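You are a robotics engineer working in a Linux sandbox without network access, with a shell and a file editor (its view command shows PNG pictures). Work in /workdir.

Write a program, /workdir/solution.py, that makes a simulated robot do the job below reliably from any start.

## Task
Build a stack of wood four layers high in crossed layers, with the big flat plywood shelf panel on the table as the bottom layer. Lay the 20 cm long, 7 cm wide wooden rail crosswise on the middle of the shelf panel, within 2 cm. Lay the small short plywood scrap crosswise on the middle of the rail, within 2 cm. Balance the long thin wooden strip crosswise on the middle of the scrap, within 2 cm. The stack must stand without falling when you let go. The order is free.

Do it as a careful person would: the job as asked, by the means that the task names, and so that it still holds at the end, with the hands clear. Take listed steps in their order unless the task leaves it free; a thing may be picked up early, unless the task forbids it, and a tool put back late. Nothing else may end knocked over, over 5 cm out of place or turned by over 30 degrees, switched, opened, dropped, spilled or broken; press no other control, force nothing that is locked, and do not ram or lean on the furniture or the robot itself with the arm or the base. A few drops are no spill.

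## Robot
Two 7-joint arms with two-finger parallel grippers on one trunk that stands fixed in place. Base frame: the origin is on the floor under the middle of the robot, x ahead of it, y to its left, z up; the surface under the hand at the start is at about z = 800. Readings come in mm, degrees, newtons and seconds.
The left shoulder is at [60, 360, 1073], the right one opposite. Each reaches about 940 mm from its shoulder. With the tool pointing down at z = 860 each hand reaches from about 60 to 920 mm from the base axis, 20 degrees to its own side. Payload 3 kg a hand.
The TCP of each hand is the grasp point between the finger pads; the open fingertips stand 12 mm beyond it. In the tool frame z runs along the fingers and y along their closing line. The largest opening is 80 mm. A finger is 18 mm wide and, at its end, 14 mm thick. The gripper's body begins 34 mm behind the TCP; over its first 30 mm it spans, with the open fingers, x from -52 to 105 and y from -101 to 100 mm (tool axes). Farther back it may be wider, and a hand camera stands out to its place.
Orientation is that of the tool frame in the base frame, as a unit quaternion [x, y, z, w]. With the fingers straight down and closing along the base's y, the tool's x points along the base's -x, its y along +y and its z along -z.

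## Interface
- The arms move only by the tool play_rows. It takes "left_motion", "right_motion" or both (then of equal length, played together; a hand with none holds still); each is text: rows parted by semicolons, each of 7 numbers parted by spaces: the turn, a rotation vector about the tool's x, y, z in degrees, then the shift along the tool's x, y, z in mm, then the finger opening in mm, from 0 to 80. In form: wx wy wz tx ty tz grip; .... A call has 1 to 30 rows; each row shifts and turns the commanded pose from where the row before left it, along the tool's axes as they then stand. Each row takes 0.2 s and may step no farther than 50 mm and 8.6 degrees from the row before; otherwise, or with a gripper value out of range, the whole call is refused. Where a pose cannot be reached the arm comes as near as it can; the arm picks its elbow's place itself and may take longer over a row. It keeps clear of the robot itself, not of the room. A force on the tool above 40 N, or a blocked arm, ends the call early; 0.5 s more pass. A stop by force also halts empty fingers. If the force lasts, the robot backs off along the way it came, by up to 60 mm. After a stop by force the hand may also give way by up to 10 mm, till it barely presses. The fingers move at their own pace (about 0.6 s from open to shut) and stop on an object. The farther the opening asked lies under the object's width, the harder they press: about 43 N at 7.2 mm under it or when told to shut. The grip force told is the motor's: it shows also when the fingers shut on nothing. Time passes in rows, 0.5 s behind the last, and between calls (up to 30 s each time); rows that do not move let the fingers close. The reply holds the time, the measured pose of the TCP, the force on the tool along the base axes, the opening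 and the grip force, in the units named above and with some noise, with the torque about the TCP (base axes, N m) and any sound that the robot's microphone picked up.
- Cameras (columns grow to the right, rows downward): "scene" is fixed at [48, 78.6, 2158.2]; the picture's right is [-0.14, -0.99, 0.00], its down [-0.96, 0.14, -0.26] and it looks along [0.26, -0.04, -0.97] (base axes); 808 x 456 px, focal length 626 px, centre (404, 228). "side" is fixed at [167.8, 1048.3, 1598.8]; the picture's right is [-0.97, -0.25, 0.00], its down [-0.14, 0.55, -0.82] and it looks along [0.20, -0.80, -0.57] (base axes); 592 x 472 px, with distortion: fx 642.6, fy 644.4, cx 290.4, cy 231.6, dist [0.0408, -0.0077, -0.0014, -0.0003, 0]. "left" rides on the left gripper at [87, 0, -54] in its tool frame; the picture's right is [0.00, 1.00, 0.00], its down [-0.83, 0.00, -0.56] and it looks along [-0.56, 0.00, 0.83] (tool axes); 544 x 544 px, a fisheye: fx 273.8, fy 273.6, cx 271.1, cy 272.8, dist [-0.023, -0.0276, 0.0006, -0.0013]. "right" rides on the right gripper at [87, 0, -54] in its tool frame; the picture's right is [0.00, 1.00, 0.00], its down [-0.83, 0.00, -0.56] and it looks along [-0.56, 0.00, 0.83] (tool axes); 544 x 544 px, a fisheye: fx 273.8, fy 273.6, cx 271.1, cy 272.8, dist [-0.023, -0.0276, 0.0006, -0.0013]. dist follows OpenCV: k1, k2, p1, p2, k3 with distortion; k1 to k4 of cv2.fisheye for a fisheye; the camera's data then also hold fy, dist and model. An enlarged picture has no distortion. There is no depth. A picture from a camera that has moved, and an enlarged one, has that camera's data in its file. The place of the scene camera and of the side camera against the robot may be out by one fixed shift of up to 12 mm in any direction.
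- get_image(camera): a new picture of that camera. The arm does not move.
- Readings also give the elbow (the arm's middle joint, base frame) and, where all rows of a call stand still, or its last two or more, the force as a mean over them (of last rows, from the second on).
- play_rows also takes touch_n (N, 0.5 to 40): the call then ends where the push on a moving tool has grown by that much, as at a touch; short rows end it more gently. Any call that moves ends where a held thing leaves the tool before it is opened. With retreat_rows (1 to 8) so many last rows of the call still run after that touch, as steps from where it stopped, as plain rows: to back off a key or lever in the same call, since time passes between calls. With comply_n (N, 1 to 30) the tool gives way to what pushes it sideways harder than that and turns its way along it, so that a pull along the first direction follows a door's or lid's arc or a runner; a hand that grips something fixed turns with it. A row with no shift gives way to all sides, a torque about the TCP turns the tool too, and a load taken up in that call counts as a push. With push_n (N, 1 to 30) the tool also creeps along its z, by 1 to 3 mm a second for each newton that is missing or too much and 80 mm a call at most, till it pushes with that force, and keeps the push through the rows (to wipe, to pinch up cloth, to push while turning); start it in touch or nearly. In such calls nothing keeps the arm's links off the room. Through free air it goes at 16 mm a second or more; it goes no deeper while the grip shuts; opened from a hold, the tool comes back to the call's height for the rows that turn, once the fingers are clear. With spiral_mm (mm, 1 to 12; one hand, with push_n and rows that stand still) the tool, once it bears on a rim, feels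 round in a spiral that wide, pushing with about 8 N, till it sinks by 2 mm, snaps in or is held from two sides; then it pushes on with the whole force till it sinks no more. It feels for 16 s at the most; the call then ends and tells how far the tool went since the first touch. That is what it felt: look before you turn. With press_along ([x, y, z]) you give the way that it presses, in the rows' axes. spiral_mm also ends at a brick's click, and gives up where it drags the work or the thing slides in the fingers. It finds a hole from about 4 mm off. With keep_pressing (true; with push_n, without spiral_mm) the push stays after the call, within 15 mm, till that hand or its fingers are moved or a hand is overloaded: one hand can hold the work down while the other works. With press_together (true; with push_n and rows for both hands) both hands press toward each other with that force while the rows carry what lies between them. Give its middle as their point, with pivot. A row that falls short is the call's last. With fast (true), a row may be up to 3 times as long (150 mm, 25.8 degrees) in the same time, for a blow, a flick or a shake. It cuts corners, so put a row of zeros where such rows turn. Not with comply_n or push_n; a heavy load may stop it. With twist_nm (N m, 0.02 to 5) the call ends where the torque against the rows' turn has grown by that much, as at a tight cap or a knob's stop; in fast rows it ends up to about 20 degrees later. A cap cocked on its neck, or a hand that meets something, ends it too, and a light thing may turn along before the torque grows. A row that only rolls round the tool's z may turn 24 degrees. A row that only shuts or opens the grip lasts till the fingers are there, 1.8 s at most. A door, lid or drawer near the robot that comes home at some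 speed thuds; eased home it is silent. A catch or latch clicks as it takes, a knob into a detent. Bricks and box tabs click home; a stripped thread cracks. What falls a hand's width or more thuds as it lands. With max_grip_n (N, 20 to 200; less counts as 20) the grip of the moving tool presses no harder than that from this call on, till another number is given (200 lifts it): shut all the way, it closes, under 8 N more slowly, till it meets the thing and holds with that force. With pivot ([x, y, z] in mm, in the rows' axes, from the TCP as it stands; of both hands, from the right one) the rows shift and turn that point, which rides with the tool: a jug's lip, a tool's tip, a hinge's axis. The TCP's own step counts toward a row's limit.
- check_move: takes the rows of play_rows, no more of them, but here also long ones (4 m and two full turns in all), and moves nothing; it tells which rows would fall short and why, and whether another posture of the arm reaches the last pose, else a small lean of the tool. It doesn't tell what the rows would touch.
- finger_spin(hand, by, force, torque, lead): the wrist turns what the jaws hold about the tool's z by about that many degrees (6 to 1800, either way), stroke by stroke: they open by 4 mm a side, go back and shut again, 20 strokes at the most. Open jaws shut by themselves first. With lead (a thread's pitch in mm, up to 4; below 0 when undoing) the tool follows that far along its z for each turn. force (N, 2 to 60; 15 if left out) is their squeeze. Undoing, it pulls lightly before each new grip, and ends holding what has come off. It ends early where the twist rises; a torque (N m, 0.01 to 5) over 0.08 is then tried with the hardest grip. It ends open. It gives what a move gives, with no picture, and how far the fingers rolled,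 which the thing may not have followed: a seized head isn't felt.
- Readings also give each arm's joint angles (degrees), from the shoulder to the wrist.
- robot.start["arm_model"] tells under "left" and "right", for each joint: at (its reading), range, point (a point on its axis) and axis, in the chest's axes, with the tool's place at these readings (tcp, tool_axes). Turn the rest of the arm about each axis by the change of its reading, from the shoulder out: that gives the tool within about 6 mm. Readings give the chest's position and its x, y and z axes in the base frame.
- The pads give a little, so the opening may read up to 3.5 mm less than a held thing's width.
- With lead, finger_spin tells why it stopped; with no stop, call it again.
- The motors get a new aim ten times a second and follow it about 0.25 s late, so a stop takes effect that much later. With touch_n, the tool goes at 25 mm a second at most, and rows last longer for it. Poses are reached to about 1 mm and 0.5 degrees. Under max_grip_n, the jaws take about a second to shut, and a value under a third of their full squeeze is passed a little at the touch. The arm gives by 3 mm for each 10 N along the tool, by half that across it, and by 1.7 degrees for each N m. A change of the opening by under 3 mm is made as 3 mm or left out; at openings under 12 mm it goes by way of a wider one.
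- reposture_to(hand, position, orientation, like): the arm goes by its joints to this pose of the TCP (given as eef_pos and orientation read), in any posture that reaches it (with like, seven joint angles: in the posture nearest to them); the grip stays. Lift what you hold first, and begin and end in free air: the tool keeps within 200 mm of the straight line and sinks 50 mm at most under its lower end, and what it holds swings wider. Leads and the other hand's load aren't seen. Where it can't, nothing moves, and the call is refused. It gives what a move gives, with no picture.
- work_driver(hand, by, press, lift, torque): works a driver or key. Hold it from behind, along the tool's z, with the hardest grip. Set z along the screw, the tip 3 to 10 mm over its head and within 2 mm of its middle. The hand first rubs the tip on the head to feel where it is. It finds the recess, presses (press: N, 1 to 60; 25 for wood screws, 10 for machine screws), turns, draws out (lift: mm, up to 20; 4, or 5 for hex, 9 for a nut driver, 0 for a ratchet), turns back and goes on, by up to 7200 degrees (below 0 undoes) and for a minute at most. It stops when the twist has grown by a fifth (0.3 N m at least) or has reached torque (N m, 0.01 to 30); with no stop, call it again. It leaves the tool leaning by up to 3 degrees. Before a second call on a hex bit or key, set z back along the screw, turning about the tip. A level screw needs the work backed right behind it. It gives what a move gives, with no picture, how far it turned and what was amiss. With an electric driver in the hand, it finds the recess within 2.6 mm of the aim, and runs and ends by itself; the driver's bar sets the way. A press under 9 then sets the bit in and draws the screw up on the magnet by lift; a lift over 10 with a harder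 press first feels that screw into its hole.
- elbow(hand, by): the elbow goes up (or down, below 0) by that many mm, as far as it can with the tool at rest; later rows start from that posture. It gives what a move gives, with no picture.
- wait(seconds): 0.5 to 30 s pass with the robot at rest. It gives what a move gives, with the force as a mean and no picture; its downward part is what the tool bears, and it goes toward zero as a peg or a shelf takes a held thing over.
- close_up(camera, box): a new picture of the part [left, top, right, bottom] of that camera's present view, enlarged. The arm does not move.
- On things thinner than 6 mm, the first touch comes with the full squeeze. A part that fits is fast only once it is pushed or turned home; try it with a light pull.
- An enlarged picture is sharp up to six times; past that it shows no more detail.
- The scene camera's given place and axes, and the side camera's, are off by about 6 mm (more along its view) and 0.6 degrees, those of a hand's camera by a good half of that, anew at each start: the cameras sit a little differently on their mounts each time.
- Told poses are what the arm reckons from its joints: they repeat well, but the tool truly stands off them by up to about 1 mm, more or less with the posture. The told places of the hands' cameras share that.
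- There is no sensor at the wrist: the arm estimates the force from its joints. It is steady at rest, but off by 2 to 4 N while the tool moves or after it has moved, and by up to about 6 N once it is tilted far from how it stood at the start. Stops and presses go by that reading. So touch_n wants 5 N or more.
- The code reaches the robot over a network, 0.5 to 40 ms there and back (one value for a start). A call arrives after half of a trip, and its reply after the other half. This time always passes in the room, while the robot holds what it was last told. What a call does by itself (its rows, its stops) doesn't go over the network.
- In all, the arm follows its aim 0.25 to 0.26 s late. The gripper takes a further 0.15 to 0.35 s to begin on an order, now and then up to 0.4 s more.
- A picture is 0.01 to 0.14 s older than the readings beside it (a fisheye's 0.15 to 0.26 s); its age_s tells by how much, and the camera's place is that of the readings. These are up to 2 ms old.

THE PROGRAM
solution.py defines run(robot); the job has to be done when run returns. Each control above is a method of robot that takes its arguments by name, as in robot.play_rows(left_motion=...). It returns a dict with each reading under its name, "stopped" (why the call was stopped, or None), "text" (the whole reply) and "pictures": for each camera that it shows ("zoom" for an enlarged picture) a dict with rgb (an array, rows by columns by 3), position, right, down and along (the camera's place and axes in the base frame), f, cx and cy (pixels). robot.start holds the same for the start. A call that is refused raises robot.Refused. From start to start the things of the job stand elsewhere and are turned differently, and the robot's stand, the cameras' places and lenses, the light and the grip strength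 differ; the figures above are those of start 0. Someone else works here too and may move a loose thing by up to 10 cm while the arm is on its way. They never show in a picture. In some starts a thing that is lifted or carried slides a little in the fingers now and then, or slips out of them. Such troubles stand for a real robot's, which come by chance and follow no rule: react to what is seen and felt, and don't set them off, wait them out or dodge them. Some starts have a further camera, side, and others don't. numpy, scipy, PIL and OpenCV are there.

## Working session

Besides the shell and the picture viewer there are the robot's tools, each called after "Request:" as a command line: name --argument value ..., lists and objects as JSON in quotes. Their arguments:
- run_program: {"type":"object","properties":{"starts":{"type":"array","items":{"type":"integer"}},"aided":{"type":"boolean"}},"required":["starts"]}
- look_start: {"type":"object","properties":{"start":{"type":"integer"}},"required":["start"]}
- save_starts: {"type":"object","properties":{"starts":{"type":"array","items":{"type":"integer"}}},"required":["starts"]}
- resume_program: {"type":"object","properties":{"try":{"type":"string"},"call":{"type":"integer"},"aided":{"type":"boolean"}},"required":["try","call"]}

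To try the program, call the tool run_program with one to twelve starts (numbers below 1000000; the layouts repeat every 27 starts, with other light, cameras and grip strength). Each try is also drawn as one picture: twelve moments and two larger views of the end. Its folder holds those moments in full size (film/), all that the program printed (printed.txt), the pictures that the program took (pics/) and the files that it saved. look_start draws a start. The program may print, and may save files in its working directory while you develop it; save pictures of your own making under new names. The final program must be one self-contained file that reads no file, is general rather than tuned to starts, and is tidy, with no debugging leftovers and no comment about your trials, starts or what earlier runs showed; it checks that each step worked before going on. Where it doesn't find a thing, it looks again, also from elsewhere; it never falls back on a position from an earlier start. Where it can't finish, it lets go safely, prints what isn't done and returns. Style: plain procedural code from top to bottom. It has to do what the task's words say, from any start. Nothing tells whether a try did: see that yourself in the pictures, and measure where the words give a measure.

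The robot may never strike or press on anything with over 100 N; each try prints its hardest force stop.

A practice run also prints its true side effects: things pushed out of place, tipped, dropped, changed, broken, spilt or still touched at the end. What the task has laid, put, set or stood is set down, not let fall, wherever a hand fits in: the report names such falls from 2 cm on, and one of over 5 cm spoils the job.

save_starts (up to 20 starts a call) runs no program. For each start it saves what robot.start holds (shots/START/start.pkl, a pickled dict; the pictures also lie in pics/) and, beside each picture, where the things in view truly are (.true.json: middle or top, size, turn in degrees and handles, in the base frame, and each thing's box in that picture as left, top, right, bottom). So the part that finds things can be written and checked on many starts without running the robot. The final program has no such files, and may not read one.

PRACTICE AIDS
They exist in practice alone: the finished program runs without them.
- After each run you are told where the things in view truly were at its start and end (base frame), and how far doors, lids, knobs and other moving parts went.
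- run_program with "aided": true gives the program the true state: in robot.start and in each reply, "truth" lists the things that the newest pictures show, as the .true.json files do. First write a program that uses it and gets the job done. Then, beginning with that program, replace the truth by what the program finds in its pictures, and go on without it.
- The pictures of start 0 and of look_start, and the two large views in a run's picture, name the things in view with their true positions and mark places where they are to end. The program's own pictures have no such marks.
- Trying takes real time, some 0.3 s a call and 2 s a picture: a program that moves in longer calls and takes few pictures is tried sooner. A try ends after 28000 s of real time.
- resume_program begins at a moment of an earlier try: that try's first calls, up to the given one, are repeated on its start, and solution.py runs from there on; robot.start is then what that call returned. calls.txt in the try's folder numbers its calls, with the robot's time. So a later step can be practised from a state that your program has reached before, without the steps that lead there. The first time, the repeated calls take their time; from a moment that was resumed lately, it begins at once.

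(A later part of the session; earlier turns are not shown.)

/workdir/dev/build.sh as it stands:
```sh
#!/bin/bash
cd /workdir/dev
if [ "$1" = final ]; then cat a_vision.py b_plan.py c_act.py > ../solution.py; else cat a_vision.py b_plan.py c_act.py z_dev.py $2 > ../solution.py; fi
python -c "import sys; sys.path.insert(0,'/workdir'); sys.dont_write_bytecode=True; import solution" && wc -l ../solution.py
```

```bash
cd /workdir/dev && cat c_act.py
```

```text
# ---------------------------------------------------------------- moving

def read_hand(reply, side="left"):
    return hand_pose(np.array(reply[side + "_eef_pos"]), Rotation.from_quat(reply[side + "_orientation"]).as_matrix())


def move(bot, waypoints, gap, step=30, side="left", **options):
    """Takes a hand through the waypoints. False if it was stopped on the way."""
    hands = [read_hand(bot.reply, side)]
    for waypoint in waypoints:
        change = waypoint - hands[-1]
        count = int(max(np.linalg.norm(change[:3]) / step, np.linalg.norm(change[3:]) / 6.5)) + 1
        hands.extend(np.linspace(hands[-1], waypoint, count + 1)[1:])
    hands = np.array(hands + hands[-1:] * 2)
    axes = hand_axes(hands)
    turns = Rotation.from_matrix(axes[:-1].transpose(0, 2, 1) @ axes[1:]).as_rotvec(degrees=True)
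    shifts = np.einsum("ni,nij->nj", np.diff(hands[:, :3], axis=0), axes[:-1])
    rows = [" ".join(f"{value:.3f}" for value in (*w, *t, gap)) for w, t in zip(turns, shifts)]
    for first in range(0, len(rows), 30):
        bot.reply = bot.robot.play_rows(**{side + "_motion": ";".join(rows[first:first + 30])}, **options)
        bot.hand = read_hand(bot.reply)
        if bot.reply["stopped"]:
            return False
    return True


def grip(bot, gap):
    """Sets the fingers and gives the opening that they came to."""
    move(bot, [bot.hand] * 3, gap)
    return bot.reply["left_finger_gap"]


def travel(bot, goal, gap, name=None, held=None):
    """Goes round the clutter to a hand pose, with the piece `name` at the pose `held` in the tool's axes."""
    load, width = (underside(name, held), SIZE[name][1]) if name else (np.empty((0, 3)), gap)
    path = plan_path(bot, bot.hand, goal, width, without(bot.poses, name), load)
    if path is None:
        return False
    for waypoint in path:
        room = forearm_room(bot, arm_posture(np.linspace(bot.hand, waypoint, 20))).min()
        # The elbow swings out as the hand moves; close to the clutter it is brought back up every little way.
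        stops = 1 + (room < 80) * int(np.linalg.norm((waypoint - bot.hand) * [1, 1, 1, 3, 3, 3]) / 130)
        for stop in np.linspace(bot.hand, waypoint, stops + 1)[1:]:
            if not move(bot, [stop], gap, 20 if name else 35):
                return False
            swing = np.linalg.norm(arm_posture(bot.hand[None]).elbow[0] - bot.reply["left_elbow"])
            if swing > np.clip(0.4 * room, 20, 70):
                bot.reply = bot.robot.elbow(hand="left", by=100)
                bot.hand = read_hand(bot.reply)
    return np.linalg.norm(bot.hand[:3] - goal[:3]) < 10


def feel_down(bot, depth, gap):
    """Lowers the hand slowly. True if it met something within the depth."""
    return not move(bot, [raised(bot.hand, -depth)], gap, 1.5, touch_n=6)


def rise(bot, by, gap):
    return move(bot, [raised(bot.hand, by)], gap, 12)


# ---------------------------------------------------------------- looking

def snap(bot):
    picture = bot.robot.get_image(camera="left")["pictures"]["left"]
    return make_view(picture, bot.hand[:3], hand_axes(bot.hand), bot.reply["left_finger_gap"])


def eye_poses(eyes, yaws, pitches):
    """Hand poses that put the camera at the eyes."""
    hands = np.column_stack([eyes, yaws, pitches, np.zeros(len(eyes))])
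    hands[:, :3] -= hand_axes(hands) @ CAMERA_ON_TOOL
    return hands


def station(bot, x, y, yaw):
    """Three views from high over a place, or from as near to it as the arm reaches; none if it cannot get there."""
    x, y = np.array([x, y]) + bool(bot.expected) * bot.random.uniform(-30, 30, 2)
    ways = lattice(np.arange(0, 0.8, 0.02), [0, -15])
    eyes = np.array([x, y, TABLE + 470]) + ways[:, :1] * (SHOULDER - [x, y, SHOULDER[2]])
    hands = eye_poses(eyes, np.full(len(ways), yaw), ways[:, 1])
    middle = hands[np.argmax(arm_posture(hands).reach < 670)]
    corners = [middle + np.append(29 * turn(UP, angle)[:, 0], [0, 0, 0]) for angle in (45, 165, 285)]
    views = [snap(bot) for corner in corners if travel(bot, corner, 0)]
    if len(views) < 3:
        return []
    blank_clutter(views[0], views[1:], bot.mount, bot.ceiling)
    return [views]


def slack_of(pose):
    return FLAT if is_flat(pose) else ANY_WAY


def confirm(bot, views, names):
    """Refits the named pieces to the views. Gives each one's likeness, and keeps the poses borne out."""
    marks = {}
    for name in names:
        others, (centre, axes) = without(bot.poses, name), bot.poses[name]
        found, slack = [], slack_of(bot.poses[name])
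        for shift in (np.zeros(3), *(8 * SIDES), *(18 * SIDES)):
            pose = fit(views, bot.mount, {name: (centre + axes @ shift, axes)}, others, slack)[0][name]
            mark = likeness(views, bot.mount, name, pose, others, bot.redness)
            found.append((mark - np.linalg.norm(pose[0] - centre) / 200, mark, pose))
            if mark > 0.85:
                break
        _, marks[name], pose = max(found, key=lambda entry: entry[0])
        if marks[name] > CONVINCING:
            bot.poses[name] = pose
    return marks


def rests(name, pose, poses):
    """Whether a piece could lie so: clear of the others, and borne by the bench or by them."""
    foot = underside(name, pose)
    if any(box_distance(foot + SIZE[name][2] / 2 * pose[1][:, 2], *other).min() < -3 for other in poses.items()):
        return False
    on_bench = abs(foot[:, 2].min() - TABLE) < 5
    on_piece = any(overlap(name, pose, *other) > 0 and box_distance(foot, *other).min() < 10 for other in poses.items())
    return on_bench or on_piece if is_flat(pose) else on_piece and foot[:, 2].min() > TABLE - 5


def candidates(bot, views, name, proposals, slack, bonus=0.0):
    """(likeness, pose) for each proposal that fits to a place where a piece could lie."""
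    found, uncalibrated = [], not (bot.poses or bot.begun)
    for proposal in proposals:
        fitted, mount = fit(views, bot.mount, {name: proposal}, bot.poses, slack, (10, 6, 4, 3), uncalibrated)
        pose = fitted[name]
        if rests(name, pose, bot.poses) and stereo_allows(views, mount, name, pose, bot.ceiling):
            found.append((likeness(views, mount, name, pose, bot.poses, bot.redness) + bonus, pose))
    return found


def search(bot, views, name, on_bench):
    """The likeliest pose of a piece, as (likeness, pose): where it was, on the bench, on another piece, or leaning."""
    found = [(0, None)] + candidates(bot, views, name, on_bench, FLAT)
    if name in bot.expected:
        found += candidates(bot, views, name, [bot.expected[name]], slack_of(bot.expected[name]), 0.1)
    supports = [(top_of(other, pose), pose[0], SIZE[other][0] + SIZE[name][0] + 60)
                for other, pose in bot.poses.items() if is_flat(pose) and name != "panel"]
    for sunk, slack, bonus in ((0, FLAT, 0), (9, ANY_WAY, -0.1)):
        for top, centre, span in supports:
            if max(mark for mark, _ in found) < 0.8 and top < bot.ceiling - 20:
                proposals = propose(views, bot.mount, top - sunk, centre, span)[name]
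                found += candidates(bot, views, name, proposals, slack, bonus)
    return max(found, key=lambda entry: entry[0])


def calibrate(bot, views):
    """Refits the pieces that lie flat, with the camera's mount until work has begun, and notes the wood's colour."""
    flat = {name: pose for name, pose in bot.poses.items() if is_flat(pose)}
    if flat:
        flat, bot.mount = fit(views, bot.mount, flat, bot.poses, FLAT, (6, 4, 3), not bot.begun)
        bot.poses.update(flat)
    if "panel" in bot.poses:
        bot.redness = panel_redness(views, bot.mount, bot.poses)


def find_pieces(bot, stations):
    """Keeps the poses that the stations' views bear out and searches for the other pieces. Names those in doubt."""
    views = [views[0] for views in stations]
    if not views:
        return LAYERS
    if not bot.begun:
        calibrate(bot, views)
    marks = confirm(bot, views, list(bot.poses))
    bot.poses = {name: pose for name, pose in bot.poses.items() if marks[name] > SURE}
    on_bench = propose(views, bot.mount, TABLE, count=8) if len(bot.poses) < len(LAYERS) else {}
    for name in LAYERS:
        if name not in bot.poses:
            marks[name], pose = search(bot, views, name, on_bench[name])
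            if marks[name] > CONVINCING:
                bot.poses[name] = pose
                calibrate(bot, views)
    return [name for name in LAYERS if marks[name] <= SURE]


def survey(bot):
    """Finds all the pieces and maps the clutter. False if a piece is nowhere to be seen."""
    bot.expected.update(bot.poses)
    bot.ceiling = max([TABLE + 20] + [top_of(*piece) for piece in bot.expected.items()]) + 30
    stations = station(bot, 330, 280, 0) + station(bot, 330, -60, 20)
    doubted = [] if bot.begun else find_pieces(bot, stations)
    x, y = max((pose[0][:2] for pose in bot.poses.values()), key=lambda xy: xy[0], default=(600, 250))
    x, y = (x + 150, max(y, 250)) if doubted else (x, y)
    stations += station(bot, x - 110, y - 50, 10) + station(bot, x, y + 120, -90)
    doubted = find_pieces(bot, stations)
    places = [(*bot.expected[name][0][:2], -45) for name in doubted if name in bot.expected]
    for place in places + [(750, 300, -90), (500, 450, -45), (250, 100, 0), (500, -100, 0)]:
        if not doubted or len(bot.poses) == len(LAYERS) and len(stations) > 5:
            break
        bot.ceiling += 10 * (len(bot.poses) < len(LAYERS))
        stations += station(bot, *place)
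        doubted = find_pieces(bot, stations)
    if len(bot.poses) < len(LAYERS):
        return False
    calibrate(bot, sum(stations, []))
    bot.clutter, bot.bench = map_room(stations, bot.mount, bot.poses)
    return True


def inspect(bot, point, names):
    """Looks at a place from its two sides. True if the named pieces lie about where they were thought to."""
    views = []
    for side in (-1, 1):
        ways = lattice(np.arange(-120, 61, 30), np.arange(-60, 121, 30), [0, 60, 130, 210], [0, -15])
        hands = eye_poses(point + [-100, 65 * side, 230] + ways[:, :3], np.zeros(len(ways)), ways[:, 3])
        cost = strain(bot, hands, 0, bot.poses, close=False) + np.linalg.norm(ways * [1, 1, 1, 2], axis=1) / 300
        if travel(bot, hands[cost.argmin()], 0):
            views.append(snap(bot))
    if not views:
        return False
    marks = confirm(bot, views, names)
    return marks[names[-1]] > SURE and min(marks.values()) > CONVINCING


# ---------------------------------------------------------------- handling the pieces

def approach(bot, name, goal, loose):
    """Hovers over the piece to be handled next till it is seen to lie still. Gives the plan, or None."""
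    looked_at, inspected = None, False
    for _ in range(6):
        plan = plan_step(bot, name, goal, bot.hand, loose)
        if plan is None:
            return None
        hover = raised(plan.hand, HOVER)
        near = np.linalg.norm((hover - bot.hand) * [1, 1, 1, 3, 3, 3]) < 60
        if not travel(bot, hover, plan.gap):
            return None
        if looked_at == plan.name and (near or inspected):
            return plan
        pose = bot.poses[plan.name]
        beside = [other for other in loose if overlap(other, bot.poses[other], plan.name, pose) > -60]
        inspected = confirm(bot, [snap(bot)], beside)[plan.name] < SURE
        if inspected and not inspect(bot, pose[0], [plan.name]):
            return None
        lay_still = np.linalg.norm(bot.poses[plan.name][0] - pose[0]) < 6
        looked_at = plan.name if lay_still or inspected else None
    return None


def slide(bot, plan):
    """Presses lightly on a piece's top and drags it along."""
    touched = move(bot, [raised(plan.hand, 8)], 0, 5, touch_n=7) and feel_down(bot, 14, 0)
    slid = touched and abs(bot.hand[2] - plan.hand[2]) < 6
    if slid:
        pressed = raised(bot.hand, -2)
        down = (-UP @ hand_axes(pressed)).tolist()
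        keep_touch = {} if is_flat(bot.poses[plan.name]) else {"push_n": 7, "press_along": down}
        slid = move(bot, [pressed, pressed + np.append(plan.shift, [0, 0, 0])], 0, 5, **keep_touch)
        bot.poses[plan.name] = slid_by(plan.name, bot.poses, plan.shift)
    rise(bot, plan.hand[2] + HOVER - bot.hand[2], 0)
    return slid and (confirm(bot, [snap(bot)], [plan.name])[plan.name] > SURE
                     or inspect(bot, bot.poses[plan.name][0], [plan.name]))


def holding(bot, name):
    return abs(bot.reply["left_finger_gap"] - SIZE[name][1]) < 5 and bot.reply["left_gripper_force"] > 10


def in_room(held, hand):
    return hand[:3] + hand_axes(hand) @ held[0], hand_axes(hand) @ held[1]


def in_hand(pose, hand):
    return (pose[0] - hand[:3]) @ hand_axes(hand), hand_axes(hand).T @ pose[1]


def take(bot, plan):
    """Grips a piece and lifts it. Gives its pose in the tool's axes, or None if the hand is empty."""
    name, pose = plan.name, bot.poses[plan.name]
    move(bot, [plan.hand + np.append(25 * pose[1][:, 2], [0, 0, 0]), plan.hand], plan.gap, 3, touch_n=7)
    if bot.hand[2] < plan.hand[2] + 4:
        grip(bot, 0)
    if not holding(bot, name) or bot.hand[2] > plan.hand[2] + 4:
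        grip(bot, plan.gap)
        rise(bot, HOVER, plan.gap)
        return None
    held = in_hand(pose, bot.hand)
    rise(bot, max(TABLE + CARRY_HEIGHT - underside(name, pose)[:, 2].min(), LAST_STEP), 0)
    return held


def laying_pose(hand, held, goal):
    """The hand pose, near the given one, that brings the held piece to the goal."""
    axes = [goal[1] @ turn(UP, flip) @ held[1].T for flip in (0, 180)]
    axes = max(axes, key=lambda a: np.trace(a.T @ hand_axes(hand)))
    return hand_pose(goal[0] - axes @ held[0], axes)


def let_go(bot, name):
    """Lowers a held piece till it rests on something and lifts the hand off. False if it had lost the piece."""
    laid = holding(bot, name) and feel_down(bot, bot.hand[2] - TABLE, 0) and holding(bot, name)
    grip(bot, opening(name))
    rise(bot, HOVER + 10, opening(name))
    return laid


def pose_in_fingers(bot, views, name, expected):
    """The pose of a held piece, slid along its length to where its end is seen; as expected if it is not seen."""
    centre, axes = expected
    for shift in sorted(np.arange(-30, 31, 1.5), key=abs):
        pose = (centre + shift * axes[:, 0], axes)
        if edge_support(views, bot.mount, name, pose, {})[0] > 0.9:
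            return pose
    return expected


def aim(bot, name, held, lay, support):
    """Looks at the held piece over its support. Gives the hand pose to lay it with, or None if the support has gone."""
    views = [snap(bot)]
    carried = pose_in_fingers(bot, views, name, in_room(held, bot.hand))
    others = {**without(bot.poses, support), name: carried}
    below = fit(views, bot.mount, {support: bot.poses[support]}, others, FLAT, (5, 3))[0][support]
    shares = edge_support(views, bot.mount, support, below, others)
    shares = shares[np.isfinite(shares)]
    if len(shares) and shares.mean() < 0.25 and support not in bot.rechecked:
        bot.rechecked.add(support)
        return None
    lay = laying_pose(lay, in_hand(carried, bot.hand), goal_of(name, bot.poses))
    return lay if strain(bot, lay[None], opening(name), without(bot.poses, name))[0] < BEARABLE else None


def carry(bot, plan, goal, support):
    """Takes a piece to its goal, on the support if it has one, and lays it there. False if that went amiss."""
    name = plan.name
    held = take(bot, plan)
    if held is None:
        return False
    there = holding(bot, name) and travel(bot, raised(plan.lay, LAST_STEP if support else CARRY_HEIGHT), 0, name, held)
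    if there and support and holding(bot, name):
        lay = aim(bot, name, held, plan.lay, support)
        there = lay is not None and move(bot, [raised(lay, LAST_STEP)], 0, 5)
    if not there and holding(bot, name):
        goal, lay = parking(bot, name, plan.hold[None])
        if goal is not None:
            travel(bot, raised(lay, CARRY_HEIGHT), 0, name, held)
    last_held = in_room(held, bot.hand)
    laid = let_go(bot, name)
    bot.poses[name] = goal if laid and goal else flat_pose(name, last_held[0], TABLE, heading(last_held))
    return there and laid and inspect(bot, goal[0], LAYERS[:LAYERS.index(name) + 1] if support else [name])


# ---------------------------------------------------------------- the job

def clear_the_view(bot):
    """Lifts both hands, and puts the right one away to its side."""
    right = read_hand(bot.reply, "right")
    move(bot, [raised(bot.hand, HIGH - bot.hand[2])], 0)
    move(bot, [raised(right, HIGH - right[2]), np.array([330, -620, HIGH, 0, 0, 0])], 0, side="right")


def build(bot):
    """Works until the stack is seen to stand. Gives the reason if it has to give up, else None."""
    known, setbacks = False, 0
    for _ in range(40):
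        if not known and not any(survey(bot) for _ in range(2)):
            return "could not find the " + " and the ".join(name for name in LAYERS if name not in bot.poses)
        loose = unstacked(bot.poses)
        if not loose:
            return None
        if setbacks > 10:
            break
        name, support = loose[0], LAYERS[-len(loose) - 1]
        goal, obstacle = goal_of(name, bot.poses), in_the_way(name, bot.poses)
        if obstacle:
            name, support, goal = obstacle, None, parking(bot, obstacle, holds_of(obstacle))[0]
        plan = approach(bot, name, goal, loose) if goal else None
        bot.begun = True
        if plan is None:
            known = False
        elif plan.shift is not None:
            known = slide(bot, plan)
        else:
            known = carry(bot, plan, goal, support)
        setbacks += not known
    return "too many attempts went amiss"


def run(robot):
    bot = SimpleNamespace(
        robot=robot, reply=robot.start, hand=read_hand(robot.start), random=np.random.default_rng(0),
        mount=np.zeros(6), redness=np.nan,                            # what is learnt about the camera
        poses={}, expected={},                                        # the pieces now, and before the survey
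        ceiling=None, clutter=np.full((2, 2, 2), 999.0), bench=None,  # the room, empty until it is mapped
        begun=False, rechecked=set())
    try:
        clear_the_view(bot)
        reason = build(bot)
    except robot.Refused as refusal:
        reason = f"a call was refused ({refusal})"
        for name in LAYERS[1:]:
            if holding(bot, name):
                let_go(bot, name)
    if reason:
        steps = [f"laying the {name}" for name in unstacked(bot.poses)] + ["checking the stack"]
        print(f"Not done: {', '.join(steps)}. Reason: {reason}.")
    else:
        print("The stack stands.")
```

```bash
cd /workdir/dev && ./build.sh final && awk 'length>120' ../solution.py | head; python -m pyflakes ../solution.py 2>&1 | head; cp ../solution.py old/final_2.py; cat t17.py; python t17.py 015_start70 new
```

```text
1150 ../solution.py
python3.13: No module named pyflakes
import resource,sys,pickle,time,tracemalloc
exec(open('/workdir/dev/a_vision.py').read()+open('/workdir/dev/b_plan.py').read()+open('/workdir/dev/c_act.py').read())
def rss(): 
print('imports',rss())
P=pickle.load(open(f'/workdir/runs/{sys.argv[1]}/dev.pkl','rb'))['pics'][:13]; poses,m=P[12]['poses'],P[12]['mount']; print('loaded',rss()); reset()
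st=[]
for i in range(0,12,3):
    vs=[make_view(e['pic'],e['hand'][:3],hand_axes(e['hand']),e['gap']) for e in P[i:i+3]]; blank_clutter(vs[0],vs[1:],np.zeros(6),850); st.append(vs)
print('stations',rss()); reset()
t=time.time(); propose([s[0] for s in st],m,TABLE); print('propose',rss(),time.time()-t); reset()
t=time.time(); c,b=map_room(st,m,poses); print('map',rss(),time.time()-t); reset()
pickle.dump((c,b),open('/tmp/map_%s.pkl'%sys.argv[2],'wb'))
sc=SimpleNamespace(clutter=c,bench=b,poses=poses,random=np.random.default_rng(0)); del st
plan_slide(sc,poses,'scrap','scrap',goal_of('rail',poses),P[12]['hand']); print('plan',rss()); reset()
plan_path(sc,np.array([640,330,860,0,0,0.]),np.array([400,-170,880,-90,0,0.]),40,poses); print('path',rss())
imports now 95 peak 95 MB
loaded now 104 peak 144 MB
stations now 183 peak 255 MB
propose now 176 peak 236 MB 3.351229429244995
map now 222 peak 290 MB 7.965687274932861
plan now 222 peak 222 MB
path now 223 peak 223 MB
```

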